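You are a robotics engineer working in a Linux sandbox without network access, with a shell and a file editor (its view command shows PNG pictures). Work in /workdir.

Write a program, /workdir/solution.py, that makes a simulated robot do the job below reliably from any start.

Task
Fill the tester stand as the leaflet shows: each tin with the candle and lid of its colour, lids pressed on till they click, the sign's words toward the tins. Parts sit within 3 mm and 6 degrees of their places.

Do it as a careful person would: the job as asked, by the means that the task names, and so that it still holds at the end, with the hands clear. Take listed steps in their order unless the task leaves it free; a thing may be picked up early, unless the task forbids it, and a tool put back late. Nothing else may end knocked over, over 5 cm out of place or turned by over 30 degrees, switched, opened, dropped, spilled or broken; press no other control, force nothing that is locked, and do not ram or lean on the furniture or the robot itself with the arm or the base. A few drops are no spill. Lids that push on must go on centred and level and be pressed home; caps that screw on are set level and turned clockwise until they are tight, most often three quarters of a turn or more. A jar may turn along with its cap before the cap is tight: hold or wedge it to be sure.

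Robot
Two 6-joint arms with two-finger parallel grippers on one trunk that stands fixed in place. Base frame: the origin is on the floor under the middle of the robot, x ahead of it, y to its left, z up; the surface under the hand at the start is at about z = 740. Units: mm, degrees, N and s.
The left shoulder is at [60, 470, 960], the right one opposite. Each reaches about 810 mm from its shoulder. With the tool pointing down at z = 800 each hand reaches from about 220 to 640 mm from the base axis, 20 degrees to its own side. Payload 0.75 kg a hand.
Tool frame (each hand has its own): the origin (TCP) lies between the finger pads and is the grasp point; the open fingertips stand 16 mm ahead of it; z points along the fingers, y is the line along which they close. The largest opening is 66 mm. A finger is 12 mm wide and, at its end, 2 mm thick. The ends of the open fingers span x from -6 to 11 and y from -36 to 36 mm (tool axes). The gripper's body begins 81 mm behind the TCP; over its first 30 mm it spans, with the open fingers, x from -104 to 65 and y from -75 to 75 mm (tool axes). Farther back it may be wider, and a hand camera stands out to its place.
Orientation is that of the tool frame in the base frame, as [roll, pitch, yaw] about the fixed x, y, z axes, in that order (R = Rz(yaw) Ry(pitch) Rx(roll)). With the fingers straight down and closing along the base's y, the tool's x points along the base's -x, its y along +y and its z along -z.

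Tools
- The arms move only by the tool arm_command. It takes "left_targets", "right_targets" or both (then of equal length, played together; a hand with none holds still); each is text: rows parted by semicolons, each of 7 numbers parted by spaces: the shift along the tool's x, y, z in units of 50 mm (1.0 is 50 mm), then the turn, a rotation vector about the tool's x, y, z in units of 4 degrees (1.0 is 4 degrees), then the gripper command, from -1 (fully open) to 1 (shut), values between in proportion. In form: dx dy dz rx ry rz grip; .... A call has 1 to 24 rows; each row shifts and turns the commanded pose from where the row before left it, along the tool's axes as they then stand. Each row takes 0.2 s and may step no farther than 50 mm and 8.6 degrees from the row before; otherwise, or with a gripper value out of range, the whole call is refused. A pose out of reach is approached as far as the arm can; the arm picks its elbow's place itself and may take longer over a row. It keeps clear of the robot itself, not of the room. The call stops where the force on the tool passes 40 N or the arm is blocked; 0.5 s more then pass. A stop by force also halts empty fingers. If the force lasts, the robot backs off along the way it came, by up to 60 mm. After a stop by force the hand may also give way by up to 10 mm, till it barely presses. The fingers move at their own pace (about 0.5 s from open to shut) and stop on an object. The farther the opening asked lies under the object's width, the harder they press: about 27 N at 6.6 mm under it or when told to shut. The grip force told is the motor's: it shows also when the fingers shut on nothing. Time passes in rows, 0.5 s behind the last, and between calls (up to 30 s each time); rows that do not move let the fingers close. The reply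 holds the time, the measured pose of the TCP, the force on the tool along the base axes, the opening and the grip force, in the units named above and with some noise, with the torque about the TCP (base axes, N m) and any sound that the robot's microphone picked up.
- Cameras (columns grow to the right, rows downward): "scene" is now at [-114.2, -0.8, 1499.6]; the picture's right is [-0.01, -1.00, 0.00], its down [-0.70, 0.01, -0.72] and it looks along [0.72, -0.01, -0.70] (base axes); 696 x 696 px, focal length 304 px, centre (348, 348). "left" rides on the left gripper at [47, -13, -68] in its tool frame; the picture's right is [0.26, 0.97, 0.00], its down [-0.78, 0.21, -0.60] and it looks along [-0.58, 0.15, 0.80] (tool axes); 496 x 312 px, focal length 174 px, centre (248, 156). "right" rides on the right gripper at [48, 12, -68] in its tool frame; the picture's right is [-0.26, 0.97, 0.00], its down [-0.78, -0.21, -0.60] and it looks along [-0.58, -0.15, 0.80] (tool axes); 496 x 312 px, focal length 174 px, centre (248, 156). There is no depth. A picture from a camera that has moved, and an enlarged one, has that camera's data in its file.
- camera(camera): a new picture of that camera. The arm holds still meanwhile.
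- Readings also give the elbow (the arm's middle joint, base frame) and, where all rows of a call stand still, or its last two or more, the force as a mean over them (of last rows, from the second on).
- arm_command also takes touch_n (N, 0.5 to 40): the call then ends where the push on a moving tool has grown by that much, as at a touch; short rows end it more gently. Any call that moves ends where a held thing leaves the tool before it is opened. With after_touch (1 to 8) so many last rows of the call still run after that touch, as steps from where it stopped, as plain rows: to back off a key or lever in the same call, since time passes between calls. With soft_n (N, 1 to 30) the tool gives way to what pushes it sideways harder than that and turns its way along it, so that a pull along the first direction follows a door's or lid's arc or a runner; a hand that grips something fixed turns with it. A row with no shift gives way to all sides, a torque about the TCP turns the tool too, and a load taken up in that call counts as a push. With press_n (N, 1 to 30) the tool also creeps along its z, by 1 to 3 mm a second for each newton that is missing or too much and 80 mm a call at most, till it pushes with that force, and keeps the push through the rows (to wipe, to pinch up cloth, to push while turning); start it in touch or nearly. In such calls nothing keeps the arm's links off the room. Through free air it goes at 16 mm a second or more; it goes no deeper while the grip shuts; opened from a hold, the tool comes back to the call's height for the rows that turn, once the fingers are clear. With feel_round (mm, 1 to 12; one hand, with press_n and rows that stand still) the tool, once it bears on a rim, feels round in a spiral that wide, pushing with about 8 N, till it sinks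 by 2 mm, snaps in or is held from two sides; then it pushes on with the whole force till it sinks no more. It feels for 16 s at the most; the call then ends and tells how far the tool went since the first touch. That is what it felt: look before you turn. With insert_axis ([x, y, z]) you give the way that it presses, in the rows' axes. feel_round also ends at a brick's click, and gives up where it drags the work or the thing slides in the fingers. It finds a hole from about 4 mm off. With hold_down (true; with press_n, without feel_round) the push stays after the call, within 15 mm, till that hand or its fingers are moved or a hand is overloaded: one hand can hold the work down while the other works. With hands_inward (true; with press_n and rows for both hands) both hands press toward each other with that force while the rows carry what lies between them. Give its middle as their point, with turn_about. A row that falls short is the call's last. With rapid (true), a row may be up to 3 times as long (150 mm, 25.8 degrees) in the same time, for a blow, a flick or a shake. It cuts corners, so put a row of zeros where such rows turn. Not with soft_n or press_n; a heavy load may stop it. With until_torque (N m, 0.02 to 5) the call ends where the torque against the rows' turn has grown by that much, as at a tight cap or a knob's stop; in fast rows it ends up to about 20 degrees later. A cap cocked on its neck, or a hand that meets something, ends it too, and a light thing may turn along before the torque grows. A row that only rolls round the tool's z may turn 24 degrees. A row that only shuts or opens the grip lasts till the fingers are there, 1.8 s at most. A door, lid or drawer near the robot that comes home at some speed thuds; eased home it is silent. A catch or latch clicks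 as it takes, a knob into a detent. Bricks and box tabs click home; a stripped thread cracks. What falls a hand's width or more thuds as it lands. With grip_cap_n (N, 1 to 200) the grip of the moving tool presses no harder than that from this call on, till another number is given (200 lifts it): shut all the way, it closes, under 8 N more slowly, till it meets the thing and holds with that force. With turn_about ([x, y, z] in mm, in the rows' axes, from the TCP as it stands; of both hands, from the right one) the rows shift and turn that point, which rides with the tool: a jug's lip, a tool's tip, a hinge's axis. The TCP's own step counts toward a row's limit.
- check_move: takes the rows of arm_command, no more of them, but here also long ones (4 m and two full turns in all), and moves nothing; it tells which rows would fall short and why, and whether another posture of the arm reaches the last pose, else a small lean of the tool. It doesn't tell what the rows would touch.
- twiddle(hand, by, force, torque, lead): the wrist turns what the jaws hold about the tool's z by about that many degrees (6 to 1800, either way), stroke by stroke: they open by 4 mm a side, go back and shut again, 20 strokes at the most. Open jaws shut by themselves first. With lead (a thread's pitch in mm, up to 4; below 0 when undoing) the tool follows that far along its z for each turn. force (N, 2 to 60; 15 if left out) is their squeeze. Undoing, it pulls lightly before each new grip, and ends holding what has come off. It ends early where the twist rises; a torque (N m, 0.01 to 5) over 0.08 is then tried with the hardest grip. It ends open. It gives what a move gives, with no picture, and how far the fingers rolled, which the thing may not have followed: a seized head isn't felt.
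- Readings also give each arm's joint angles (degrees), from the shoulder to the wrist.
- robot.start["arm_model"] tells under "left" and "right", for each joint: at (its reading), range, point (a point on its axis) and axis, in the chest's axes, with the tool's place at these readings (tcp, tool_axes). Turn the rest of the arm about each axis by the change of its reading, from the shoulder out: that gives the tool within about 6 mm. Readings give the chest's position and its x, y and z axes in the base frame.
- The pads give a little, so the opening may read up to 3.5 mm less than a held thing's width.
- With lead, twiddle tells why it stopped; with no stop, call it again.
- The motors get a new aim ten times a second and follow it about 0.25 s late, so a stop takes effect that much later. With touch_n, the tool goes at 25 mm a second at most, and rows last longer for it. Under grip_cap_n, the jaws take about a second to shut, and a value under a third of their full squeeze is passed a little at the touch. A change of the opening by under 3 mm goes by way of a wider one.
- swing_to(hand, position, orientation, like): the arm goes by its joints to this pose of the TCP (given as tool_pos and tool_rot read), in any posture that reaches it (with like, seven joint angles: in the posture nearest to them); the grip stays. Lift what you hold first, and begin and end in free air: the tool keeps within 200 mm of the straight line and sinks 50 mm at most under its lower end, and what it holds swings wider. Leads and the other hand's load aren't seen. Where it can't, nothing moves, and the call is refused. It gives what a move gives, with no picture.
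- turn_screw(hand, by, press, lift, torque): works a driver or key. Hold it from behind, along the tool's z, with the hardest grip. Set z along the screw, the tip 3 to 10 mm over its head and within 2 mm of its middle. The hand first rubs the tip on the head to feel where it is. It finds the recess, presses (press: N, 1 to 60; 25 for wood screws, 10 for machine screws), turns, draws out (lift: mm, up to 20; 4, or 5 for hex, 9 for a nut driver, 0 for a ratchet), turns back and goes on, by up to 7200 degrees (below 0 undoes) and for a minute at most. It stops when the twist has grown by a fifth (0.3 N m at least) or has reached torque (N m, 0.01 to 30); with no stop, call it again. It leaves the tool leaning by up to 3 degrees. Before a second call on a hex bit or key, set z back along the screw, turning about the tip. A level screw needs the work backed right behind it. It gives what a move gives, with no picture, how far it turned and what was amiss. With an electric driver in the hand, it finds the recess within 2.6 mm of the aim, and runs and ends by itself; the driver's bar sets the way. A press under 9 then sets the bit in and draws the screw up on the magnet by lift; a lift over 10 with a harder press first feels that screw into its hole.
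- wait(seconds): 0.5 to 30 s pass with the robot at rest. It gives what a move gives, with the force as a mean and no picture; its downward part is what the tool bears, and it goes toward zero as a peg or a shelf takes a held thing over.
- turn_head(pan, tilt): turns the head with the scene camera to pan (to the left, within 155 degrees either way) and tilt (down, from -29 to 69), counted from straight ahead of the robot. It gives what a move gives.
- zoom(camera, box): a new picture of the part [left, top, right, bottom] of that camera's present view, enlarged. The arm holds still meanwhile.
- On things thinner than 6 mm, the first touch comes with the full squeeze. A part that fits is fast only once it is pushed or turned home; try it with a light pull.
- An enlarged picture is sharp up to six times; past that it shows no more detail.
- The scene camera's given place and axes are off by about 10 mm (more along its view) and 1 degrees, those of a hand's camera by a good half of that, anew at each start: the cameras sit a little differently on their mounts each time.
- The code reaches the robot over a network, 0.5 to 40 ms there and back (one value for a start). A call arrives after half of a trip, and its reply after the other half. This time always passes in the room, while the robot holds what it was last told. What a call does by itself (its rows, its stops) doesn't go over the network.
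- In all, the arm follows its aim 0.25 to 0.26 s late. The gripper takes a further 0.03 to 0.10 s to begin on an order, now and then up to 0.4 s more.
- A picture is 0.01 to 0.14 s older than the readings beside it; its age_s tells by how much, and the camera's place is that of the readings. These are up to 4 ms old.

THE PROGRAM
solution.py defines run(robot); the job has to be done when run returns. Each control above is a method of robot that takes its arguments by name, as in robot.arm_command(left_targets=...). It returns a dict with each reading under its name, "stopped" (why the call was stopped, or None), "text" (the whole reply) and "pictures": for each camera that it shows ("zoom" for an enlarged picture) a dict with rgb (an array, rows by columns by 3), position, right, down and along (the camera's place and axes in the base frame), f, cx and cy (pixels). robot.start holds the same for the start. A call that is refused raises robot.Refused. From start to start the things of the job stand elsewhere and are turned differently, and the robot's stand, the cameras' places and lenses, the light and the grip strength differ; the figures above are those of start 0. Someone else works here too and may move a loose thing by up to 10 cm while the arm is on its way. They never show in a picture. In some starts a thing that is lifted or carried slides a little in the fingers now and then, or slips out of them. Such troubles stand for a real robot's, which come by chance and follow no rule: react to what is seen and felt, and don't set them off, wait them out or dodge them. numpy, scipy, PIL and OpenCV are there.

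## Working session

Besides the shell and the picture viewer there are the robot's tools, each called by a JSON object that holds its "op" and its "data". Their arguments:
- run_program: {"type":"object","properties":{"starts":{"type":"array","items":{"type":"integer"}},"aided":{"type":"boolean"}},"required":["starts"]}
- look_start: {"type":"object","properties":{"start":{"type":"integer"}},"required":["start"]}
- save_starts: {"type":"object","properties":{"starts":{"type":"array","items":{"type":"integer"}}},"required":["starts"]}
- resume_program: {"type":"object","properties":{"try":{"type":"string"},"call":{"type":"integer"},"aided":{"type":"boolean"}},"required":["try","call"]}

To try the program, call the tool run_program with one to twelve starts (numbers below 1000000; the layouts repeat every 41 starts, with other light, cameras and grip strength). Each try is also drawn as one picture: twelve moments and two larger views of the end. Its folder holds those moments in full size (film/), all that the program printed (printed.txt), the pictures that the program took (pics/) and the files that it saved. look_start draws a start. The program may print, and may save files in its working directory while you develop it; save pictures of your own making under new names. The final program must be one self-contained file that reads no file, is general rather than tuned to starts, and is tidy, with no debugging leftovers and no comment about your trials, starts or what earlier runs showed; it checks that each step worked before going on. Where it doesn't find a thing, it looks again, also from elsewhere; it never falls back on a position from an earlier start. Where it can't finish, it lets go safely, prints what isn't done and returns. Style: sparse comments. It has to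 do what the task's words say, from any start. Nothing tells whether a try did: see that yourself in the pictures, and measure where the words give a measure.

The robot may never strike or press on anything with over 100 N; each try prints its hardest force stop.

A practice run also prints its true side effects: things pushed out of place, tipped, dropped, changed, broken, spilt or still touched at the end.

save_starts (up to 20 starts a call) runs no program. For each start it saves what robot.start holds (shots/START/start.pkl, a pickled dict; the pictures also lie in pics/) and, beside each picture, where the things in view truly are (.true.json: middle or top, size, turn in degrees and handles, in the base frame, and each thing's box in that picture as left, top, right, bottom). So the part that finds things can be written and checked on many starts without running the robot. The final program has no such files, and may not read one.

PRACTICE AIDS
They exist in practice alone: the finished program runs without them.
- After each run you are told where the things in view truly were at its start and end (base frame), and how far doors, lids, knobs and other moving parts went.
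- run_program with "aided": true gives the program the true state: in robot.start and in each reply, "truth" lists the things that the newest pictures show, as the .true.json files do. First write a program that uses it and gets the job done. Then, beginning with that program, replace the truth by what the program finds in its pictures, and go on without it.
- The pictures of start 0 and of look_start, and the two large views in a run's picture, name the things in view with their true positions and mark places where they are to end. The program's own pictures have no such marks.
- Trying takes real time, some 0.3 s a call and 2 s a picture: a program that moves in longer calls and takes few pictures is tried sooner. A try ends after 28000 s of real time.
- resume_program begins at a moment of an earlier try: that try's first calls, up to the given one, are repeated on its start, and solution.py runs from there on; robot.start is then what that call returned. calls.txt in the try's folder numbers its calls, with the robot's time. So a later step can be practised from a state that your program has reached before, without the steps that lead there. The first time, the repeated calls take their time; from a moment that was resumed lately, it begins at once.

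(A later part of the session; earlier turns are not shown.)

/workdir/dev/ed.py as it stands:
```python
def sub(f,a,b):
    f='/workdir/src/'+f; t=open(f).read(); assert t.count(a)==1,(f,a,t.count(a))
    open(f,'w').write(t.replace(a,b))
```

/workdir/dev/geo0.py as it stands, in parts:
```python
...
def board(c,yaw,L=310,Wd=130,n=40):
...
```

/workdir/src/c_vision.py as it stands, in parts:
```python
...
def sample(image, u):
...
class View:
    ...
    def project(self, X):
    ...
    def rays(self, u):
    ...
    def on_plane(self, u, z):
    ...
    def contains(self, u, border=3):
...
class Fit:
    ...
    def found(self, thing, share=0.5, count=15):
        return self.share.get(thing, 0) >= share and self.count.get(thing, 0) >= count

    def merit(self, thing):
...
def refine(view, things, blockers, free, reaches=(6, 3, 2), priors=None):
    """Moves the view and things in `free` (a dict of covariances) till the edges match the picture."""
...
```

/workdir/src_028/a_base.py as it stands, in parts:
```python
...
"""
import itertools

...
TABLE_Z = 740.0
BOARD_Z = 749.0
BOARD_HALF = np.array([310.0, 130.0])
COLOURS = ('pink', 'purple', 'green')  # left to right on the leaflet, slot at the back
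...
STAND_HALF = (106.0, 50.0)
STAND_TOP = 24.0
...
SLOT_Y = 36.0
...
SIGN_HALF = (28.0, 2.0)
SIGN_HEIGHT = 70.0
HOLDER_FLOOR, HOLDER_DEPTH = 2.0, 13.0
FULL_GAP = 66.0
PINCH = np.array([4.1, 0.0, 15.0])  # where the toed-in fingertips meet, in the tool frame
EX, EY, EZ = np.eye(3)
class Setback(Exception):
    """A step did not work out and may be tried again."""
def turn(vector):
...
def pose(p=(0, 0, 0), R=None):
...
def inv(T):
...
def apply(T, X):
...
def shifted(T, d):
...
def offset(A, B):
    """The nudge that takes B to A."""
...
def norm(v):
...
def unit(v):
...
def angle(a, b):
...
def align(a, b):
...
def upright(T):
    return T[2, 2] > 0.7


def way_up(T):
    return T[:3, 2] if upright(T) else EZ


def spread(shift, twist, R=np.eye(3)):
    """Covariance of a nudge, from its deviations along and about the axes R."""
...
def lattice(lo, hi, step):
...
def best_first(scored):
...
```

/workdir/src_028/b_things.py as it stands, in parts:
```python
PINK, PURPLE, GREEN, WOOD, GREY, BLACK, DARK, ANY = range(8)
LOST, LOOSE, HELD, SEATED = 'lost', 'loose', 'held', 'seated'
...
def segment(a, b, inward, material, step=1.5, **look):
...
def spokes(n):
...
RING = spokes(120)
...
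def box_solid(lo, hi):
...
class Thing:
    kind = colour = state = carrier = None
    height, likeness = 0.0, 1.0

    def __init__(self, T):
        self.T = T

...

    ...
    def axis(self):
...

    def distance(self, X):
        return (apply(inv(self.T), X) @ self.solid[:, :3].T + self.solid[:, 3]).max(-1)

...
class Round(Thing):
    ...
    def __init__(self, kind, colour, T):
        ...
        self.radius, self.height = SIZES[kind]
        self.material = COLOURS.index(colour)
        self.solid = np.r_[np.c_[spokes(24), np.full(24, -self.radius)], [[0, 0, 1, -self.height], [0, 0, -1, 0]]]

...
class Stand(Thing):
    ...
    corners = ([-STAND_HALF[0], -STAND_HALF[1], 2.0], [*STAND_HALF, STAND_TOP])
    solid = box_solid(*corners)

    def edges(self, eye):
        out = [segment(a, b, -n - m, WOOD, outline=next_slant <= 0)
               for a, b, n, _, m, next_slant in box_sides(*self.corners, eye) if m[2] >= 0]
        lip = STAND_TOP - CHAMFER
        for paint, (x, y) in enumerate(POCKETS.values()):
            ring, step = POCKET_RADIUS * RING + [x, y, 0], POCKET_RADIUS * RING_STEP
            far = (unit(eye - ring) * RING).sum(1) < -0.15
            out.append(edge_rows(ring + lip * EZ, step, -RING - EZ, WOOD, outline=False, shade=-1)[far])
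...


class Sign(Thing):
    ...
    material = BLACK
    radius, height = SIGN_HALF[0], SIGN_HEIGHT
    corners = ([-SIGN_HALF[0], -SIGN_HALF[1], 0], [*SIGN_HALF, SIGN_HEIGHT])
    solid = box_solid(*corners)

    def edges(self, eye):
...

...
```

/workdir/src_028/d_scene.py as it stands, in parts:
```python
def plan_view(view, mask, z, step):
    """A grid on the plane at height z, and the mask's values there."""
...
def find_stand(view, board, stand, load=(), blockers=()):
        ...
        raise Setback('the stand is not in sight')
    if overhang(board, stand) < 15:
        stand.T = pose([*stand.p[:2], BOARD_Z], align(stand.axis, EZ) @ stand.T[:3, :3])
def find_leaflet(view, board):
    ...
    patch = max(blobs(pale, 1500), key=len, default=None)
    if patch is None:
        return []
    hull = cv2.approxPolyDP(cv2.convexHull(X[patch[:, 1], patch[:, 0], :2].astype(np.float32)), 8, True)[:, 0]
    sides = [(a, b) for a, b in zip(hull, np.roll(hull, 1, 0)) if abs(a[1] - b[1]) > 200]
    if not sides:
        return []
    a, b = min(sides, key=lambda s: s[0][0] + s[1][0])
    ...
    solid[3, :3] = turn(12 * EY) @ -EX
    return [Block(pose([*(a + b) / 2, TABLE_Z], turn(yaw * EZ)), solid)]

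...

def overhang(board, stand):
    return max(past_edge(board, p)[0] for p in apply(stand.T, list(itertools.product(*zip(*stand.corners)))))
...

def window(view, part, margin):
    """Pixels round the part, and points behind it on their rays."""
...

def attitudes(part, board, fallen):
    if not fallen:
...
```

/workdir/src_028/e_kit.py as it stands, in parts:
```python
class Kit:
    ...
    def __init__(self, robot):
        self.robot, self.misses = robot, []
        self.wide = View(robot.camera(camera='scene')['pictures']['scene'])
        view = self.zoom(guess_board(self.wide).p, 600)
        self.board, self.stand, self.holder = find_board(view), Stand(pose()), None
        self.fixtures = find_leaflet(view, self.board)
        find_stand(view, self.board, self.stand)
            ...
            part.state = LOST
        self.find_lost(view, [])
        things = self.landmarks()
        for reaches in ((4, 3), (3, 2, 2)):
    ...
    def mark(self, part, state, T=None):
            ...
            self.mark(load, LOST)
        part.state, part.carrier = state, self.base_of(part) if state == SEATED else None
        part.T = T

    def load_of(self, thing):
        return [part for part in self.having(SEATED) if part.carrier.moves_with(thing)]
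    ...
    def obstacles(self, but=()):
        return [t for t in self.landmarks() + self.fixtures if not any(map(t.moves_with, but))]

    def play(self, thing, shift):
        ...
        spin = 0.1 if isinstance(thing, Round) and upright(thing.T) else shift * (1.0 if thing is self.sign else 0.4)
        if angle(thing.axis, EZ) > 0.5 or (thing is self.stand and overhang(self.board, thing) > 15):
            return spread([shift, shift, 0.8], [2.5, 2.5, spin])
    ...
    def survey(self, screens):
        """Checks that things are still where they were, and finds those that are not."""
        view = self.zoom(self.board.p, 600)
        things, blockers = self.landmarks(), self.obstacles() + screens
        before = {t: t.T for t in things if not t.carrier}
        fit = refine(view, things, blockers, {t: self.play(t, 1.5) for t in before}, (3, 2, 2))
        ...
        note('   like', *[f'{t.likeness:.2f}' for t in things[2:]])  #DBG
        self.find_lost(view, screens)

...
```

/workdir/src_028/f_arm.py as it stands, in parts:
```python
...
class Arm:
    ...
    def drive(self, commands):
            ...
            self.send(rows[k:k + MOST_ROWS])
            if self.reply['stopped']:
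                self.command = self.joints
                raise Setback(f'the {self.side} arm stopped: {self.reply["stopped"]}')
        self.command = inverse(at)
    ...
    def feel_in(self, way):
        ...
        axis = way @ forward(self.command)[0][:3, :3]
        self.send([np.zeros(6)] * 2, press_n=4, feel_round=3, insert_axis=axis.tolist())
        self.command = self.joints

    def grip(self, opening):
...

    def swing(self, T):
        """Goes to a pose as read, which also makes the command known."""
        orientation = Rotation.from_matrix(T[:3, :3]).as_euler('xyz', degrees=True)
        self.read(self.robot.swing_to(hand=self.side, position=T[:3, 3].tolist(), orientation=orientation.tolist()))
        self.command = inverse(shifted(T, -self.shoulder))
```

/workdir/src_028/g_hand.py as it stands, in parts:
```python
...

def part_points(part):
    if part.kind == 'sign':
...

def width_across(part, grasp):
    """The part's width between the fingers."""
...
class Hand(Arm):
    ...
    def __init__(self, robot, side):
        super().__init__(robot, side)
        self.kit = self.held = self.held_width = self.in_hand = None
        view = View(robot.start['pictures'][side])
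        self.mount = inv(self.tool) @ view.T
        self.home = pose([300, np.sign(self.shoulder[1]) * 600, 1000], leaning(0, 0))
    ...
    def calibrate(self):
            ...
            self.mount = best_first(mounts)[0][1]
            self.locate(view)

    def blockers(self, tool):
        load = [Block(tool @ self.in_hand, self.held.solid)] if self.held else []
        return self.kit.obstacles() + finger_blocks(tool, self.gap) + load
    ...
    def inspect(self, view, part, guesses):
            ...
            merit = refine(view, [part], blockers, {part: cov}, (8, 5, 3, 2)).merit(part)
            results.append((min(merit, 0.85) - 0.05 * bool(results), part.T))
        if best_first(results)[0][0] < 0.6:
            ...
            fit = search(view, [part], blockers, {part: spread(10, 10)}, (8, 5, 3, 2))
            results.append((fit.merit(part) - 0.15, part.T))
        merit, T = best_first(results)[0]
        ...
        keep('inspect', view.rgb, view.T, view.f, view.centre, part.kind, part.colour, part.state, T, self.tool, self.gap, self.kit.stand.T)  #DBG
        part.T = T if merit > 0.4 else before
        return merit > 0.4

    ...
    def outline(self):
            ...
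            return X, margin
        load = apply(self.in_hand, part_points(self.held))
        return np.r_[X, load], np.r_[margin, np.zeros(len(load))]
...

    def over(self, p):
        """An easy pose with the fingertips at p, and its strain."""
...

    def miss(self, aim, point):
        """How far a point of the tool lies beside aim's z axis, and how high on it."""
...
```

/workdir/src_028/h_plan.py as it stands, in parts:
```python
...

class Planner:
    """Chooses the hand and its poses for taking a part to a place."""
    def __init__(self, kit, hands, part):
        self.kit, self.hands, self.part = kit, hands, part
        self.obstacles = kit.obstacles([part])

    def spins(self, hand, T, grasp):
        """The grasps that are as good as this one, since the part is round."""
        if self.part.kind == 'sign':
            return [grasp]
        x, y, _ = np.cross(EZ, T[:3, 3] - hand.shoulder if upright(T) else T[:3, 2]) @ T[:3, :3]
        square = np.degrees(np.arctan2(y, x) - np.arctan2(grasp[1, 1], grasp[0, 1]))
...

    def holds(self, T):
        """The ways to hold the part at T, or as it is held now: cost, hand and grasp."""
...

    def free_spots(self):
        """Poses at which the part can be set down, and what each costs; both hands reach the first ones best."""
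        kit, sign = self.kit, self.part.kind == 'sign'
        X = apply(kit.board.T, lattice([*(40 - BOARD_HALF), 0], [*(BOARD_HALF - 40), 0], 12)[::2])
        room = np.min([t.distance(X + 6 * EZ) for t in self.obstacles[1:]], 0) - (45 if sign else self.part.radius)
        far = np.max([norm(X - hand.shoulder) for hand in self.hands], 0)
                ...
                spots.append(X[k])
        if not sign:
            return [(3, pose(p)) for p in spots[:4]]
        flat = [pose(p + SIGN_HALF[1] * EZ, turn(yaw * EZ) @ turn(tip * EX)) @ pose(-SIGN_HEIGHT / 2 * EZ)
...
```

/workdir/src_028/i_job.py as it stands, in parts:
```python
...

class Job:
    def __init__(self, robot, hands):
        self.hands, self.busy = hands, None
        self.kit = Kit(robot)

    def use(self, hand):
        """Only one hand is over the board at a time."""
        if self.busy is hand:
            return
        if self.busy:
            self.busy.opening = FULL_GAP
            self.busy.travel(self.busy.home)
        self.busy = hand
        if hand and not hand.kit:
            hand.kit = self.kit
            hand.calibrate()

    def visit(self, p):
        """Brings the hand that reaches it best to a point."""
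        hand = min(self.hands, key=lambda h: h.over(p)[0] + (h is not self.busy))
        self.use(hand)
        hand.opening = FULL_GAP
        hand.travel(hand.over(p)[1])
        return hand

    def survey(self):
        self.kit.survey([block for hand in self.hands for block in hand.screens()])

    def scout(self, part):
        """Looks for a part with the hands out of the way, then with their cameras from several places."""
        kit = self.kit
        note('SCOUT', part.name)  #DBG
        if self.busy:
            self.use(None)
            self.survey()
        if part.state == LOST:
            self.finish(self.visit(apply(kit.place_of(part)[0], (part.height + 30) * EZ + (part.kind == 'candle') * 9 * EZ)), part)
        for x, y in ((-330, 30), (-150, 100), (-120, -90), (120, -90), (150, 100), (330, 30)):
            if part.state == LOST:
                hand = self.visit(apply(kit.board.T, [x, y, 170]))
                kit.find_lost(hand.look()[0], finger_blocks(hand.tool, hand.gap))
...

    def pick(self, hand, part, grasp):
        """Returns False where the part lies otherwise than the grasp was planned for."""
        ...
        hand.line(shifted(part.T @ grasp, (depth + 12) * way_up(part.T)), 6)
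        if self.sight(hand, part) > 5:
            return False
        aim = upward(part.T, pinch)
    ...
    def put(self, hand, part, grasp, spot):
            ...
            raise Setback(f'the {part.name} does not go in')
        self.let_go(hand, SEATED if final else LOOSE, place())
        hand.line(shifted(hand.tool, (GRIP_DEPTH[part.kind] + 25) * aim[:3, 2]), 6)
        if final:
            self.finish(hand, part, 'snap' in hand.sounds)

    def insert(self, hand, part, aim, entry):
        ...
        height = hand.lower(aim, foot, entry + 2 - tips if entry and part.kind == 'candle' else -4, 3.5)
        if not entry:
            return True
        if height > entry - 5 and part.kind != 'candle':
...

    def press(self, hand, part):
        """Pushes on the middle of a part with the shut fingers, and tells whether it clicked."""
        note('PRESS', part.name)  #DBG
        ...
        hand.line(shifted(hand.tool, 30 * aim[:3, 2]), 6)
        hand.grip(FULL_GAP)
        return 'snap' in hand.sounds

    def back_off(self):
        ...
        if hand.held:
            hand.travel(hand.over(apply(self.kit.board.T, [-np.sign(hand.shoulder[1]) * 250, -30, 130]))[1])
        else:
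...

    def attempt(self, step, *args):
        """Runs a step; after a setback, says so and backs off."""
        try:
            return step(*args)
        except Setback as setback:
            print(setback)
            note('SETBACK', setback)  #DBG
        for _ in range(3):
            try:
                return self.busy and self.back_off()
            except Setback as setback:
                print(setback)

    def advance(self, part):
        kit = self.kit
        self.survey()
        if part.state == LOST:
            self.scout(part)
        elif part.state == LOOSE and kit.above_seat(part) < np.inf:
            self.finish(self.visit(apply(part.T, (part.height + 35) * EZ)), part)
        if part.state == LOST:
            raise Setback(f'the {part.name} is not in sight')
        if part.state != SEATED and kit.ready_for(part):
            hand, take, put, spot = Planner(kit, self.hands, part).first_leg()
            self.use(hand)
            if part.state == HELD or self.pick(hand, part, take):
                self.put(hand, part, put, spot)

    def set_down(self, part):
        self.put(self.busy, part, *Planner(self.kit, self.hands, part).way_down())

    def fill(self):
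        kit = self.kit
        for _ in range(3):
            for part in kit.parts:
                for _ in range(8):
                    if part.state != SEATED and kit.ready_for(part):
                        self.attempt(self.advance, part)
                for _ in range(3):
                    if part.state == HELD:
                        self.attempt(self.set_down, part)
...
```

View /workdir/dev/m.png

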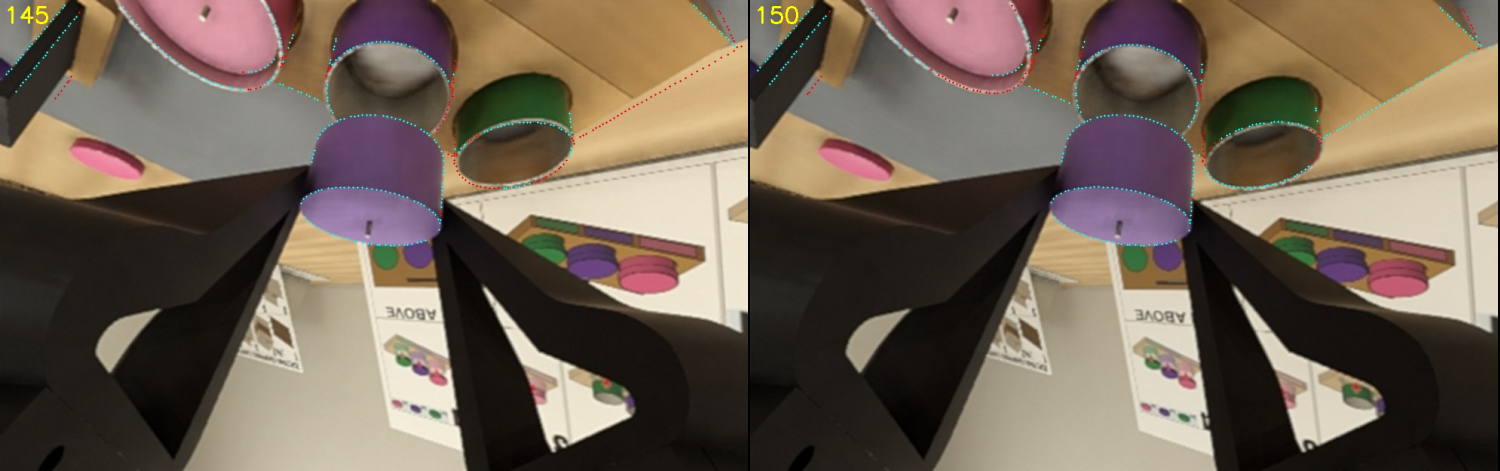

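```bash
cd /workdir/dev; python3 - <<'E'
from ed import sub
import re
def cut(f,a,b,new):
    p='/workdir/src/'+f; t=open(p).read(); i=t.index(a); j=t.index(b,i) if b else len(t)
    open(p,'w').write(t[:i]+new+t[j:])

sub('a_base.py',"""    return T[2, 2] > 0.7
""","""    return abs(T[2, 2]) > 0.7
""")
sub('a_base.py',"return T[:3, 2] if upright(T) else EZ","return np.sign(T[2, 2]) * T[:3, 2] if upright(T) else EZ")

sub('b_things.py',"""    kind = colour = state = carrier = None
    height, likeness = 0.0, 1.0
""","""    kind = colour = state = carrier = None
    tumbled = clicked = False
    height, likeness = 0.0, 1.0
""")
sub('b_things.py',"""    def distance(self, X):""","""    def centred(self, middle, R):
        return pose(middle, R) @ pose(-self.height / 2 * EZ)

    def distance(self, X):""")
sub('b_things.py',"""        self.material = COLOURS.index(colour)
""","""        self.material, self.lying_rise = COLOURS.index(colour), self.radius
        self.points = np.vstack([self.radius * spokes(16) + z * EZ for z in (0, self.height)])
""")
sub('b_things.py',"""    solid = box_solid(*corners)

    def edges(self, eye):
        out = [segment(a, b, -n - m, WOOD""","""    solid = box_solid(*corners)

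    def markings(self):
        \"\"\"The labels and the slot, which have the colours of parts.\"\"\"
        return [Block(self.T @ pose([0, -STAND_HALF[1], 13]), box_solid([-98, 0, -7.5], [98, 1, 7.5])),
                Block(self.T @ pose([0, SLOT_Y, STAND_TOP]), box_solid([-30, -4, -1], [30, 4, 0]))]

    def edges(self, eye):
        out = [segment(a, b, -n - m, WOOD""")
sub('b_things.py',"""    radius, height = SIGN_HALF[0], SIGN_HEIGHT
    corners = ([-SIGN_HALF[0], -SIGN_HALF[1], 0], [*SIGN_HALF, SIGN_HEIGHT])
    solid = box_solid(*corners)
""","""    (radius, lying_rise), height = SIGN_HALF, SIGN_HEIGHT
    corners = ([-SIGN_HALF[0], -SIGN_HALF[1], 0], [*SIGN_HALF, SIGN_HEIGHT])
    solid, points = box_solid(*corners), lattice(*corners, 20)

    def painted(self, eye, X):
        lo, hi = self.corners
        return Block(self.T, box_solid(lo + HOLDER_DEPTH * upright(self.T) * EZ, hi)).hides(eye, X)
""")

sub('c_vision.py',"""        return self.share.get(thing, 0) >= share and self.count.get(thing, 0) >= count
""","""        group = [t for t in self.count if t.moves_with(thing)]
        return sum(self.count[t] for t in group) >= count and sum((self.share[t] - share) * self.sought[t] for t in group) >= 0
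""")

sub('d_scene.py',"    if overhang(board, stand) < 15:","    if not may_tip(board, stand):")
cut('d_scene.py','def overhang(','def window(','''def may_tip(board, stand):
    return max(past_edge(board, p)[0] for p in apply(stand.T, list(itertools.product(*zip(*stand.corners))))) > 38


def resting_poses(part, board):
    """How the part may lie with its middle about where it is now, as poses with their covariances."""
    middle, on_side = part.middle, abs(part.axis[2]) < 0.5
    out, way = past_edge(board, middle)
    rise = part.lying_rise if on_side else part.height / 2 + HOLDER_FLOOR * (part.kind == 'sign')
    R = align(part.axis, part.axis * ([1, 1, 0] if on_side else EZ)) @ part.T[:3, :3]
    if part.kind == 'sign' and on_side:
        R = align(R[:, 1], R[:, 1] * EZ) @ R
    spin = 15 if on_side or part.kind == 'sign' else 0.1
    poses = [(part.centred([*middle[:2], z + rise], R), spread([4, 4, 0.005], [0.005, 0.005, spin]))
             for z, fits in ((BOARD_Z, out < 5), (TABLE_Z, out > part.radius - 6)) if fits]
    if -8 < out < part.radius + 4:
        tilt = np.arcsin((BOARD_Z - TABLE_Z) / min(part.radius + out - 0.2 * rise, 2 * part.radius))
        z = TABLE_Z + part.radius * np.sin(tilt) + rise * np.cos(tilt)
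        tipped = turn(np.degrees(tilt) * np.cross(EZ, way)) @ R
        poses.append((part.centred([*middle[:2], z], tipped), spread([4, 4, 0.7], [3, 3, spin])))
    return poses


''')
cut('d_scene.py','def attitudes(',None,'''def stray_paint(view, part, board, others):
    """The part's colour where nothing known accounts for it: as a mask, and as patches of a likely size."""
    eye, mask = view.T[:3, 3], paint_mask(view, part)
    pixels = np.argwhere(mask > 0)[:, ::-1]
    X = view.on_plane(pixels, TABLE_Z)
    known = (view.rays(pixels)[:, 2] > 0) | (np.abs(apply(inv(board.T), X)[:, :2]) > BOARD_HALF + 260).any(1)
    for t in others:
        for b in t.markings() if t.kind == 'stand' else [t] * (t.kind == 'block' or t.colour == part.colour):
            known |= b.hides(eye, X, 1.0)
    mask[pixels[known, 1], pixels[known, 0]] = 0
    areas = [(len(patch) * (norm(view.on_plane(patch.mean(0), BOARD_Z + 20) - eye) / view.f) ** 2, patch)
             for patch in blobs(mask, 15)]
    return mask, [patch for area, patch in best_first(areas) if 120 < area < 12000]


def standing_poses(view, part, board, others):
    """Poses at which the view may show the part standing free, with a merit from 0 to 1 for each."""
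    eye, found = view.T[:3, 3], []
    mask, patches = stray_paint(view, part, board, others)
    for patch in patches:
        middle = view.on_plane(patch.mean(0), BOARD_Z + part.height / 2)
        part.T = part.centred(middle, board.T)
        u, X = window(view, part, 6)
        drawn = part.painted(eye, X)
        kernel = (0.9 * drawn + 0.7 * part.hides(eye, X) - 0.6 * part.hides(eye, X, 4.0)) / max(drawn.sum(), 1)
        lo, hi = np.maximum(patch.min(0) - len(u), 0), patch.max(0) + len(u)
        score = correlate(mask[lo[1]:hi[1], lo[0]:hi[0]], kernel.reshape(u.shape[:2]))
        peaks = np.argwhere((score > 0.15) & (score == cv2.dilate(score, np.ones((len(u) // 2,) * 2))))
        guesses = [(score[y, x], lo + [x, y]) for y, x in peaks if norm(patch - lo - [x, y]).min() < len(u) / 3]
        for _, pixel in best_first(guesses)[:2]:
            part.T = part.centred(view.on_plane(pixel, middle[2] - 3), board.T)
            for part.T, cov in resting_poses(part, board):
                part.T = rest = shifted(part.T, view.on_plane(pixel, part.middle[2]) - part.middle)
                for reaches in ((5, 4), (3, 2)):
                    fit = refine(view, [part], others + [holder_under(part)] * (part.kind == 'sign'), {part: cov}, reaches)
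                free = all(t.distance(apply(part.T, part.points + 5 * EZ)).min() > -4 for t in others if t.kind == 'stand')
                if free and fit.found(part, 0.3, 8):
                    rests = np.exp(-(angle(part.axis, rest[:3, 2]) / 15) ** 2)
                    found.append((rests * fit.share[part] * likeness(view, part, mask, others), part.T))
    return found


class Silhouette:
    """Rates poses near the part's present one by how well it would cover its stray paint in a view."""

    def __init__(self, view, part, board, others):
        self.view, self.part, self.eye = view, part, view.T[:3, 3]
        u, X = window(view, part, 45)
        hidden = np.mean([np.any([b.hides(self.eye, X - back * unit(X - self.eye)) for b in others], 0) for back in (85, 125)], 0)
        against = (1 - sample(paint_mask(view, part), u)) * (1 - hidden.reshape(u.shape[:2]))
        gain = (sample(stray_paint(view, part, board, others)[0], u) - against) * view.contains(u) / len(u) ** 2
        self.corner, self.gain = u[0, 0], gain.astype(np.float32)

    def enclosed(self, u):
        return np.vdot(self.gain, cv2.fillConvexPoly(np.zeros_like(self.gain), cv2.convexHull(u), 1))

    def rate(self, T):
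        X = apply(T, self.part.points)
        u = (self.view.project(X) - self.corner).round().astype(np.int32)
        open_to_view = self.part.kind == 'tin' and (self.eye - X[-1]) @ T[:3, 2] > 0
        return self.enclosed(u) - (self.enclosed(u[len(u) // 2:]) if open_to_view else 0)


def tumbled_poses(part, silhouettes):
    """Poses of any attitude near the part's present one that suit the silhouettes."""
    random = np.random.default_rng(0)

    def rated(middle, R):
        T = part.centred(middle, R)
        return sum(s.rate(T) for s in silhouettes), middle, R

    starts = [rated(random.normal(part.middle, 14), R) for R in Rotation.from_quat(random.normal(size=(1500, 4))).as_matrix()]
    poses = []
    for best in best_first(starts)[:10]:
        for size in np.geomspace(5, 0.6, 400):
            best = best_first([best, rated(random.normal(best[1], size), turn(random.normal(0, 3 * size, 3)) @ best[2])])[0]
        poses.append(part.centred(*best[1:]))
    return poses


def match_face(view, part, blockers):
    """Turns the part over if need be. Its outline is the same either way, but the sign's words,
    a candle's wick and a lid's hollow show on one face only."""
    normal, depth, radius, contrast = MARKED_FACES[part.kind]
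    eye, centre = view.T[:3, 3], pose(part.middle, part.T)
    facing = np.sign(apply(inv(centre), eye) @ normal) * normal
    disc = np.vstack([radius * share ** 0.5 * RING for share in np.linspace(0, 1, 20)]) @ align(EZ, abs(normal)).T
    X = apply(centre, disc + depth * facing)
    shows = view.contains(view.project(X)) & ~np.any([b.hides(eye, X, 1.5) for b in blockers], 0)
    if shows.mean() < 0.6 or angle(eye - X[0], centre[:3, :3] @ facing) > 72:
        return
    detail = sample(cv2.morphologyEx(np.log(view.image.sum(2) + 60), cv2.MORPH_GRADIENT, None), view.project(X[shows]))
    marked = np.percentile(detail, 90) > contrast
    R = turn(180 * (EZ if normal[1] else EX) * (marked != (facing @ normal > 0)))
    if normal[1] and marked and np.cov(detail, disc[shows, 2])[0, 1] < 0:
        R = R @ turn(180 * EY)
    note('FLIP' if R.trace() < 2 else '  face', part.name, round(np.percentile(detail, 90), 2), round(np.cov(detail, disc[shows, 2])[0, 1], 2))  #DBG
    part.T = part.centred(part.middle, centre[:3, :3] @ R)
''')
sub('d_scene.py','def plan_view(','''# The face's normal and distance from the middle, the radius of its marks and their least contrast.
MARKED_FACES = {'sign': (-EY, 2, 20, 0.45), 'candle': (EZ, 12, 5, 0.08), 'lid': (-EZ, 6, 25, 0.14)}


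def plan_view(''')

sub('e_kit.py',"view = self.zoom(guess_board(self.wide).p, 600)","self.scene = view = self.zoom(guess_board(self.wide).p, 600)")
sub('e_kit.py',"self.robot, self.misses = robot, []","self.robot, self.misses, self.screens = robot, [], []")
sub('e_kit.py',"        self.find_lost(view, [])\n","        self.find_standing()\n")
sub('e_kit.py',"""        part.state, part.carrier = state,""","""        part.tumbled |= (part.state, state) == (HELD, LOST)
        part.state, part.carrier = state,""")
sub('e_kit.py',"""    def load_of(self""","""    def doubt(self, part):
        \"\"\"Only a look from close by can find the part there again.\"\"\"
        self.mark(part, LOST)
        self.misses.append((part, part.middle))

    def load_of(self""")
sub('e_kit.py',"""        if angle(thing.axis, EZ) > 0.5 or (thing is self.stand and overhang(self.board, thing) > 15):""",
"""        if 0.5 < angle(thing.axis, EZ) % 90 < 89.5 or (thing is self.stand and may_tip(self.board, thing)):""")
sub('e_kit.py',"""        view = self.zoom(self.board.p, 600)
""","""        view = self.zoom(self.board.p, 600)
        self.scene, self.screens = view, screens
""")
cut('e_kit.py',"        self.find_lost(view, screens)",None,'''        self.find_standing()

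    def find_standing(self):
        """Looks in the scene camera's picture for lost parts that stand on the board or the table."""
        others = self.obstacles([self.board, self.holder]) + self.screens
        found = [(merit, part, T) for part in self.having(LOST)
                 for merit, T in standing_poses(self.scene, part, self.board, others)]
        for merit, part, T in best_first(found):
            taken = [p.middle for p in self.having(LOOSE) if p.colour == part.colour]
            taken += [where for p, where in self.misses if p is part]
            if part.state == LOST and merit > 0.35 and all(norm(apply(T, part.height / 2 * EZ) - p) > 25 for p in taken):
                self.mark(part, LOOSE, T)
                part.likeness = merit
                part.merit = merit  #DBG
                note('found', part.name, round(merit, 2), part.middle.round(), round(angle(part.axis, EZ)))  #DBG
                if part is self.sign:
                    match_face(self.scene, part, others)
                    self.holder = holder_under(part)

    def traces_of(self, part, view, screens):
        """Points near which the view shows something of the part's colour."""
        _, patches = stray_paint(view, part, self.board, self.obstacles([self.board]) + screens)
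        return [view.on_plane(patch.mean(0), BOARD_Z + 25) for patch in patches[:4]]

    def find_tumbled(self, part, view, fingers):
        """Looks for a lost part in any attitude, in a hand camera's picture and the scene camera's together."""
        others, found = self.obstacles([self.board]), [(0, part.T)]
        views = {view: others + fingers, self.scene: others + self.screens}
        masks = {v: paint_mask(v, part) for v in views}
        for p in self.traces_of(part, view, fingers):
            if norm(p - view.T[:3, 3]) > 320:
                continue
            part.T = part.centred(p, np.eye(3))
            for part.T in tumbled_poses(part, [Silhouette(v, part, self.board, views[v]) for v in views]):
                for k, (part.T, cov) in enumerate([(part.T, spread(1.5, 6)), *resting_poses(part, self.board)]):
                    merit = refine(view, [part], views[view], {part: cov}, (6, 4, 2)).merit(part)
                    near, far = (likeness(v, part, masks[v], views[v]) for v in views)
                    found.append((merit * near * (0.6 + 0.4 * far) * (1.1 if k else 1), part.T))
        merit, T = best_first(found)[0]
        note('TUMBLED', part.name, round(merit, 2), apply(T, part.height / 2 * EZ).round(), round(angle(T[:3, 2], EZ)))  #DBG
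        keep_kit(self, part, view, fingers, T)  #DBG
        if merit > 0.4:
            self.mark(part, LOOSE, T)
            part.tumbled, part.likeness = True, 0
            if part.kind in MARKED_FACES:
                match_face(view, part, views[view])
''')
sub('e_kit.py',"return [t for t in self.landmarks() + self.fixtures if not any(map(t.moves_with, but))]",
"return [t for t in self.landmarks() + [self.leaflet, self.holder] if t and not any(map(t.moves_with, but))]")
sub('e_kit.py',"self.fixtures = find_leaflet","self.leaflet = find_leaflet")
sub('d_scene.py',"""    if patch is None:
        return []""","""    if patch is None:
        return None""")
sub('d_scene.py',"""    if not sides:
        return []""","""    if not sides:
        return None""")
sub('d_scene.py',"return [Block(pose([*(a + b) / 2, TABLE_Z], turn(yaw * EZ)), solid)]","return Block(pose([*(a + b) / 2, TABLE_Z], turn(yaw * EZ)), solid)")

# arm
sub('f_arm.py',"""            if self.reply['stopped']:
                self.command = self.joints
                raise Setback(f'the {self.side} arm stopped: {self.reply["stopped"]}')""","""            if reason := self.reply['stopped']:
                self.stay()
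                raise Setback(f'the {self.side} arm stopped: {reason}')""")
sub('f_arm.py',"""insert_axis=axis.tolist())
        self.command = self.joints
""","""insert_axis=axis.tolist())
        self.stay()
""")
cut('f_arm.py',"    def swing(self",None,'''    def swing(self, T):
        """Goes to a pose as read, which also makes the command known."""
        self.command = inverse(shifted(T, -self.shoulder))
        orientation = Rotation.from_matrix(T[:3, :3]).as_euler('xyz', degrees=True)
        self.read(self.robot.swing_to(hand=self.side, position=T[:3, 3].tolist(), orientation=orientation.tolist()))
        trace_follow(self, self.tool, [-1] * 6)  #DBG

    def stay(self):
        """After the robot has moved or stopped by itself, commands the pose that it has reached."""
        with contextlib.suppress(self.robot.Refused):
            self.swing(shifted(forward(self.joints)[0], self.shoulder))
''')
sub('a_base.py',"import itertools","import contextlib\nimport itertools")

# hand
cut('g_hand.py',"def part_points(","def width_across","")
sub('g_hand.py',"part_points(self.held)","self.held.points")
sub('g_hand.py',"results.append((min(merit, 0.85) - 0.05 * bool(results), part.T))","results.append((min(merit, 0.85) - 0.08 * bool(results), part.T))")
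sub('g_hand.py',"fit.merit(part) - 0.15, part.T","fit.merit(part) - 0.25, part.T")
sub('g_hand.py',"""        part.T = T if merit > 0.4 else before
        return merit > 0.4""","""        part.T = T if merit > 0.45 else before
        return merit > 0.45""")
cut('g_hand.py',"    def over(self","    def miss(",'''    def facing(self, p, distance):
        """An easy pose in free air with the fingers pointing at p from that far, and its strain."""
        (X, margin), obstacles, poses = hand_points(FULL_GAP), self.kit.obstacles(), []
        for lean in range(0, 60, 5):
            T = pose(p, leaning(self.heading(p), lean)) @ pose(-PINCH - distance * EZ)
            free = clearance(apply(T, X), margin, obstacles) > 12
            poses.append((self.strain(T) + ((lean - 10) / 22) ** 2 if free else np.inf, T))
        return min(poses, key=lambda entry: entry[0])

''')
sub('g_hand.py',"        self.kit = self.held = self.held_width = self.in_hand = None\n","        self.kit = self.held = self.held_width = self.in_hand = None\n        self.calibrated = False\n")
sub('g_hand.py',"""            self.locate(view)

""","""            self.locate(view)
        self.calibrated = True

""")

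# planner
cut('h_plan.py',"LEANS =","class Planner",'''LEANS = (0, 10, 17, 24, 30, 35, 40, 45, 50, 55, 60, 65, 78, 90, 102, 115, 125, 130, 135, 140, 150, 165)
CANDLE_DROP = 22.0


def grasp_on(part, heading, lean):
    """The tool's pose in the part's frame. The sign is pinched on the side that the hand comes from."""
    x, y, _ = -leaning(heading, lean)[:, 2] * (part.kind == 'sign')
    point = [16 * x, 4 * y * abs(np.cos(np.radians(lean))), part.height - GRIP_DEPTH[part.kind]]
    return pose(point, leaning(heading, lean)) @ pose(-PINCH)


''')
cut('h_plan.py',"        self.obstacles = kit","    def spins",'''        self.obstacles = kit.obstacles([part])
        held = [(hand, inv(hand.in_hand), 0) for hand in hands if hand.held]
        headings = range(0, 360, 90 if part.kind == 'sign' else 360)
        self.holds = held + [(hand, grasp_on(part, heading, sense * lean), (heading % 180 > 0) * 2)
                             for hand, heading, lean, sense in itertools.product(hands, headings, LEANS, (1, -1))]

''')
cut('h_plan.py',"    def holds(self","    def free_spots",'''    def costs(self, T, extra):
        """How awkward each hold is with the part at T and the fingers that much wider."""
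        costs = []
        for hand, grasp, penalty in self.holds:
            tool = way_up(T) @ (T @ grasp)[:3, :3]
            lean = angle(tool, -EZ)
            tilt = ((lean - 12) / 22) ** 2 + (tool[0] > 0) * lean / 20 + penalty
            costs.append(self.best_spin(hand, T, grasp, extra)[0] + tilt / 2 if lean < 70 else np.inf)
        return np.array(costs)

''')
cut('h_plan.py',"        if not sign:\n            return [(3",None,'''        lying = [(9, part.centred(p + part.lying_rise * EZ, turn(yaw * EZ) @ turn(tip * EX)))
                 for p in spots[:4] for yaw in range(0, 360, 30) for tip in (90, -90)[:1 + sign]]
        if sign:
            return [(5, kit.holder.T @ pose(R=turn(a * EZ))) for a in (0, 180) if kit.holder] + lying
        return [(3, pose(p)) for p in spots[:4]] + lying

    def way_down(self):
        """Returns the grasp and the spot for setting the held part down."""
        hand, held, _ = self.holds[0]
        for _, spot in self.free_spots():
            cost, grasp = self.best_spin(hand, spot, held, 6)
            if cost < np.inf:
                return grasp, spot
        raise Setback(f'there is nowhere to set the {self.part.name} down')

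    def first_leg(self):
        """Returns the hand, the grasp as it is at either end, and a spot to set the part down at
        if it can't go straight to its place; or None if there is no way."""
        part = self.part
        goal = self.kit.place_of(part)[0] @ pose((part.kind == 'candle') * CANDLE_DROP * EZ)
        taking = np.where(range(len(self.holds)), np.inf, 0) if part.state == HELD else self.costs(part.T, 20)
        onward, stops = self.costs(goal, 6), np.full(len(self.holds), -1)
        spots, there = self.free_spots(), {}
        for k, (extra, spot) in 2 * list(enumerate(spots)):
            if extra + 1 + taking.min() < (taking + onward).min():
                if k not in there:
                    there[k] = self.costs(spot, 20)
                via = there[k] + extra + (there[k] + onward).min()
                onward, stops = np.minimum(via, onward), np.where(via < onward, k, stops)
        best = (taking + onward).argmin()
        self.total = (taking + onward)[best]  #DBG
        if (taking + onward)[best] == np.inf:
            return None
        hand, grasp, _ = self.holds[best]
        spot = spots[stops[best]][1] if stops[best] >= 0 else None
        take = self.best_spin(hand, part.T, grasp, 20)[1]
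        return hand, take, self.best_spin(hand, goal if spot is None else spot, grasp, 6)[1], spot
''')
sub('h_plan.py',"kit, sign = self.kit, self.part.kind == 'sign'","kit, part, sign = self.kit, self.part, self.part.kind == 'sign'")
sub('h_plan.py',"(45 if sign else self.part.radius)","(45 if sign else part.radius)")

# job
cut('i_job.py',"class Job:","    def pick(",'''class Job:
    def __init__(self, kit, hands):
        self.kit, self.hands, self.busy = kit, hands, None
        self.troubles = Setback, kit.robot.Refused
        for hand in hands:
            hand.kit = kit

    def use(self, hand):
        """Only one hand is over the board at a time."""
        if self.busy not in (hand, None):
            self.busy.opening = FULL_GAP
            self.busy.travel(self.busy.home)
        self.busy = hand
        if hand and not hand.calibrated:
            hand.calibrate()

    def visit(self, p, distance):
        """Points the hand that reaches it best at a point, and returns it; or None if neither can."""
        hand = min(self.hands, key=lambda h: h.facing(p, distance)[0] + (h is not self.busy))
        if hand.facing(p, distance)[0] == np.inf:
            return None
        self.use(hand)
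        hand.opening = FULL_GAP
        hand.travel(hand.facing(p, distance)[1])
        return hand

    def survey(self):
        self.kit.survey([block for hand in self.hands for block in hand.screens()])

    def check_place(self, part):
        if hand := self.visit(apply(self.kit.place_of(part)[0], part.height * EZ), 45):
            self.finish(hand, part)

    def scout(self, part):
        """Looks for a part with the hands out of the way, then with their cameras:
        at its place, where its colour shows, and all over the board."""
        kit = self.kit
        note('SCOUT', part.name)  #DBG
        if self.busy:
            self.use(None)
            self.survey()
        if part.state == LOST:
            self.check_place(part)
        lookouts = [(p, 70) for p in kit.traces_of(part, kit.scene, kit.screens)]
        lookouts += [(p, 140) for p in apply(kit.board.T, [(x, y, 0) for x in (-300, -100, 100, 300) for y in (-110, 110)])]
        for p, distance in lookouts:
            if part.state == LOST and (hand := self.visit(p, distance)):
                kit.find_tumbled(part, hand.look()[0], finger_blocks(hand.tool, hand.gap))

    def sight(self, hand, part):
        """Finds a loose part from close by. Returns how far it is from where it was thought to be."""
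        kit, before = self.kit, part.T
        view, _ = hand.look(part)
        if not hand.inspect(view, part, [(part.T, kit.play(part, 3)), *resting_poses(part, kit.board)]):
            kit.doubt(part)
            raise Setback(f'the {part.name} is no longer where it was')
        if part.tumbled and part.kind in MARKED_FACES:
            match_face(view, part, finger_blocks(hand.tool, hand.gap) + kit.obstacles([kit.board, part]))
        if part is kit.sign and kit.holder and norm(part.p - kit.holder.p) < 12 and angle(part.axis, EZ) < 3:
            kit.holder.T = part.T
        return norm(offset(part.T, before))

''')
sub('i_job.py',"part_points(part)","part.points")
sub('i_job.py',"""        if self.sight(hand, part) > 5:
            raise Setback(f'the {part.name} has moved""","""        if part.kind == 'sign' and not upright(part.T):
            hand.lower(aim, PINCH, -1.5, 2)
        if self.sight(hand, part) > 5:
            raise Setback(f'the {part.name} has moved""")
sub('i_job.py',"""        self.let_go(hand, SEATED if final else LOOSE, place())
""","""        self.let_go(hand, SEATED if final else LOOSE, place())
        part.clicked = part.kind == 'lid' and 'snap' in hand.sounds
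""")
sub('i_job.py',"self.finish(hand, part, 'snap' in hand.sounds)","self.finish(hand, part)")
cut('i_job.py',"        if not entry:\n            return True","    def press(",'''        if not entry or part.kind == 'candle':
            return not entry or height < entry - 5
        push = 12 if part.kind == 'lid' else 7
        if 2 < height < entry - 2.5:
            height = hand.lower(aim, foot, -4, push)
        if height > 4.5 and 'snap' not in hand.sounds:
            hand.feel_in(-aim[:3, 2])
            height = hand.miss(aim, foot)[1]
            note('  felt', hand.rt, height)  #DBG
        if height < 4.5 and part.kind == 'lid':
            hand.lower(aim, foot, -4, push)
        note('  lowered', round(height, 1), hand.sounds)  #DBG
        return height < 4.5 or 'snap' in hand.sounds

    def finish(self, hand, part):
        """Looks whether the part sits in its place, and presses it home if need be."""
        kit = self.kit
        for presses in range(3):
            kit.mark(part, SEATED, kit.place_of(part)[0])
            if part is kit.sign:
                hand.leave_plane(part.T)
            view, _ = hand.look(kit.stand)
            place = part.T
            guesses = [(place, spread([1.5, 1.5, 0.2], 0.1)), (place, spread(3, [4, 4, 1]))]
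            found = hand.inspect(view, part, guesses[:2 - part.clicked])
            height = kit.above_seat(part)
            note('  CHECK', part.name, found, kit.misfit)  #DBG
            if not found or height == np.inf:
                break
            home = height < (6 if part.kind == 'candle' else 2)
            if home and (part.clicked or presses == 2 or part.kind != 'lid'):
                aside = apply(inv(place), part.p) * [1, 1, 0]
                part.T = place @ pose(unit(aside) * min(norm(aside), 0.6))
                return
            if presses < 2:
                self.press(hand, part)
        kit.mark(part, LOOSE if found else LOST)

''')
sub('i_job.py','''with the shut fingers, and tells whether it clicked."""''','''with the shut fingers."""''')
sub('i_job.py',"""        hand.grip(FULL_GAP)
        return 'snap' in hand.sounds
""","""        hand.grip(FULL_GAP)
        part.clicked |= part.kind == 'lid' and 'snap' in hand.sounds
""")
sub('i_job.py',"hand.over(apply(self.kit.board.T, [-np.sign(hand.shoulder[1]) * 250, -30, 130]))[1]","hand.facing(apply(self.kit.board.T, [-np.sign(hand.shoulder[1]) * 250, -30, 0]), 130)[1]")
cut('i_job.py',"    def attempt(",None,'''    def attempt(self, step, *args):
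        """Runs a step and tells whether it went well; if not, backs off."""
        try:
            step(*args)
            return True
        except self.troubles as trouble:
            print(f'Setback: {trouble}')
            note('SETBACK', trouble)  #DBG
        for _ in range(3 if self.busy else 0):
            with contextlib.suppress(*self.troubles):
                self.back_off()
                break
        return False

    def advance(self, part):
        kit = self.kit
        self.survey()
        if part.state == LOST:
            self.scout(part)
        if part.state == LOOSE and kit.above_seat(part) < np.inf:
            self.check_place(part)
        if part.state == LOST:
            raise Setback(f'the {part.name} is not in sight')
        if part.state != SEATED and kit.ready_for(part):
            leg = Planner(kit, self.hands, part).first_leg()
            if not leg:
                if part.state == LOOSE:
                    kit.doubt(part)
                raise Setback(f'no hand can take the {part.name} to its place')
            hand, take, put, spot = leg
            self.use(hand)
            if part.state == HELD or self.pick(hand, part, take):
                self.put(hand, part, put, spot)

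    def set_down(self, part):
        self.put(self.busy, part, *Planner(self.kit, self.hands, part).way_down())

    def work_on(self, part):
        """Goes on till the part is in its place or too much has gone wrong, and leaves the hand empty."""
        patience = 16
        while patience > 0 and part.state != SEATED and self.kit.ready_for(part):
            patience -= 1 if self.attempt(self.advance, part) else 3
        for _ in range(3):
            if part.state == HELD:
                self.attempt(self.set_down, part)
        if part.state == HELD:
            self.attempt(self.let_go, self.busy, LOST, part.T)

    def fill(self):
        kit = self.kit
        for _ in range(3):
            for part in kit.parts:
                self.work_on(part)
            self.attempt(self.use, None)
            self.attempt(self.survey)
            if kit.having(SEATED) == kit.parts:
                return
            if _CALLS[0] > 700: return  #DBG


def find_kit(robot):
    pan, tilt = robot.start['head pan, tilt']
    for k, (aside, down) in enumerate(((0, 0), (0, 10), (20, 5), (-20, 5), (0, -10))):
        with contextlib.suppress(Setback, robot.Refused):
            if k:
                robot.turn_head(pan=pan + aside, tilt=tilt + down)
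            return Kit(robot)
    raise Setback('the kit board and the stand are not in sight')


def run(robot):
    robot = Counted(robot)  #DBG
    hands = [Hand(robot, side) for side in ('left', 'right')]
    try:
        for hand in hands:
            hand.swing(hand.home)
        kit = find_kit(robot)
    except (Setback, robot.Refused) as trouble:
        print(f'Nothing is done: {trouble}')
        return
    kit.parts = [p for p in kit.parts if p.kind in globals().get('ONLY', [p.kind])]  #DBG
    Job(kit, hands).fill()
    if missing := kit.having(LOST, LOOSE, HELD):
        print('Not in place:', ', '.join(part.name for part in missing))
    trace_picture(kit.zoom(kit.stand.p, 150), [], 'end')  #DBG
''')
sub('g_hand.py',"    def miss(self",'''    def leave_plane(self, T):
        """Steps aside if the camera would see the xz plane of T edge on."""
        y = apply(inv(T) @ self.tool, self.mount[:3, 3])[1]
        poses = [shifted(self.tool, (side - y) * T[:3, 1] + 10 * EZ) for side in (-60, 60)]
        goal = min(poses, key=self.strain)
        if abs(y) < 45 and self.strain(goal) < np.inf:
            self.opening = FULL_GAP
            self.line(goal, 12)

    def miss(self''')
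open('/workdir/src/y_debug.py','a').write('''

def keep_kit(kit, part, view, fingers, T):
    V = lambda v: (v.rgb, v.T, v.f, v.centre)
    B = lambda b: b and (b.T, b.solid)
    keep('kit', part.name, V(view), V(kit.scene), list(map(B, fingers)), list(map(B, kit.screens)), B(kit.leaflet), B(kit.holder),
         kit.board.T, kit.stand.T, [(p.state, p.T) for p in [*kit.rounds.values(), kit.sign]])
    part.T = T
    trace_picture(view, [refine(view, [part], fingers, {part: spread(0.001, 0.001)}, (2,))], 't')
''')
E
python3 t19.py 02; grep -c face out.txt; grep -E "face|FLIP" out.txt | awk '{printf "%s %s %s; ",$2,$4,$5}'; python3 -c "
import pickle; s=pickle.load(open('../shots/3/start.pkl','rb')); print([k for k in s if 'head' in k])"; python3 --version
```

```text
029_start8 0.72/2 0.80/1 0.81/1 0.83/3 0.89/3 0.94/3 0.90/1 0.77/1 0.85/1 0.76/3 yaw 1
029_start18 0.61/2 0.73/1 0.81/1 0.87/3 0.89/3 0.87/3 0.95/0 0.74/1 0.87/1 0.92/1 yaw 1
029_start17 0.69/2 0.76/2 0.69/1 0.92/3 0.87/3 0.94/3 0.79/1 0.88/0 0.80/1 0.85/0 yaw 1
029_start15 0.80/1 0.68/1 0.85/1 0.89/3 0.60/3 0.83/3 0.73/5 0.87/1 0.97/2 0.87/0 yaw 1
029_start14 0.72/2 0.80/1 0.85/2 0.83/3 0.96/4 0.87/3 0.98/1 0.92/1 0.83/1 0.96/0 yaw 1
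029_start13 0.78/1 0.80/1 0.79/1 0.89/4 0.90/3 0.89/3 0.78/1 0.76/1 0.87/2 0.91/1 yaw 0
029_start12 0.69/1 0.77/1 0.76/1 0.75/4 0.87/3 0.82/4 0.82/3 0.90/3 0.84/4 0.87/1 yaw 1
028_start7 0.73/1 0.74/1 0.77/1 0.91/3 0.96/4 0.86/4 0.87/1 0.72/1 0.93/1 0.79/1 yaw 0
028_start6 0.83/1 0.70/2 0.82/2 0.95/3 0.92/3 0.84/3 0.86/3 0.90/0 0.78/1 0.84/1 yaw 1
028_start4 0.79/2 0.75/1 0.77/1 0.90/3 0.87/5 0.77/3 0.92/1 0.71/1 0.88/1 0.92/1 yaw -0
028_start1 0.77/2 0.82/1 0.84/1 0.85/3 0.95/3 0.90/3 0.85/1 0.97/1 0.86/1 0.95/0 yaw 0
026_start9 0.78/2 0.75/2 0.70/1 0.86/3 0.91/3 0.84/4 0.95/3 0.74/3 0.93/1 0.92/1 yaw -0
026_start29 0.73/1 0.75/3 0.79/1 0.89/4 0.92/3 0.79/3 0.93/1 0.72/1 0.93/1 0.91/1 yaw 1
026_start28 0.74/1 0.72/3 0.78/2 0.87/3 0.90/3 0.88/3 0.84/1 0.86/0 0.93/1 0.92/0 yaw 1
026_start24 0.79/1 0.85/1 0.79/2 0.86/3 0.93/3 0.93/3 0.89/1 0.68/1 0.90/1 0.90/1 yaw 2
026_start23 0.68/2 0.84/2 0.73/2 0.90/3 0.88/4 0.95/4 0.82/1 LOST 0.85/0 0.77/2 yaw 0
026_start16 0.73/4 0.86/5 0.83/3 0.59/6 0.92/4 0.81/3 0.81/2 0.83/1 0.89/1 0.95/1 yaw -0
026_start11 0.76/2 0.87/1 0.88/1 0.89/4 0.94/3 0.93/3 0.96/1 0.95/1 0.93/1 0.94/0 yaw 0
026_start10 0.66/4 0.66/3 0.90/3 0.86/4 0.93/4 0.91/4 0.81/1 0.70/1 0.83/1 0.96/1 yaw 0
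025_start3 0.68/1 0.71/3 0.83/2 0.94/3 0.90/4 0.93/4 0.97/1 0.88/1 0.72/0 0.95/1 yaw 0
025_start20 0.82/2 0.66/1 0.70/2 0.90/4 0.92/4 0.92/3 0.79/1 0.72/1 0.98/1 0.91/1 yaw 1
025_start0 0.74/2 0.57/1 0.84/1 0.85/3 0.88/3 0.89/3 0.88/1 0.94/1 0.88/1 0.90/1 yaw 0
22
face 0.94 0.6; face 0.89 0.88; face 0.98 1.16; face 0.9 1.39; face 1.11 1.81; face 0.92 1.17; face 0.85 0.59; face 1.0 1.17; face 1.01 1.13; face 0.89 1.02; face 1.08 1.72; face 0.91 0.96; face 0.9 0.86; face 0.94 1.18; face 0.95 1.25; face 0.93 1.07; face 1.09 1.54; face 1.09 1.59; face 1.1 1.84; face 0.97 1.28; face 0.91 0.95; face 1.1 1.86; ['head pan, tilt']
Python 3.13.15
```

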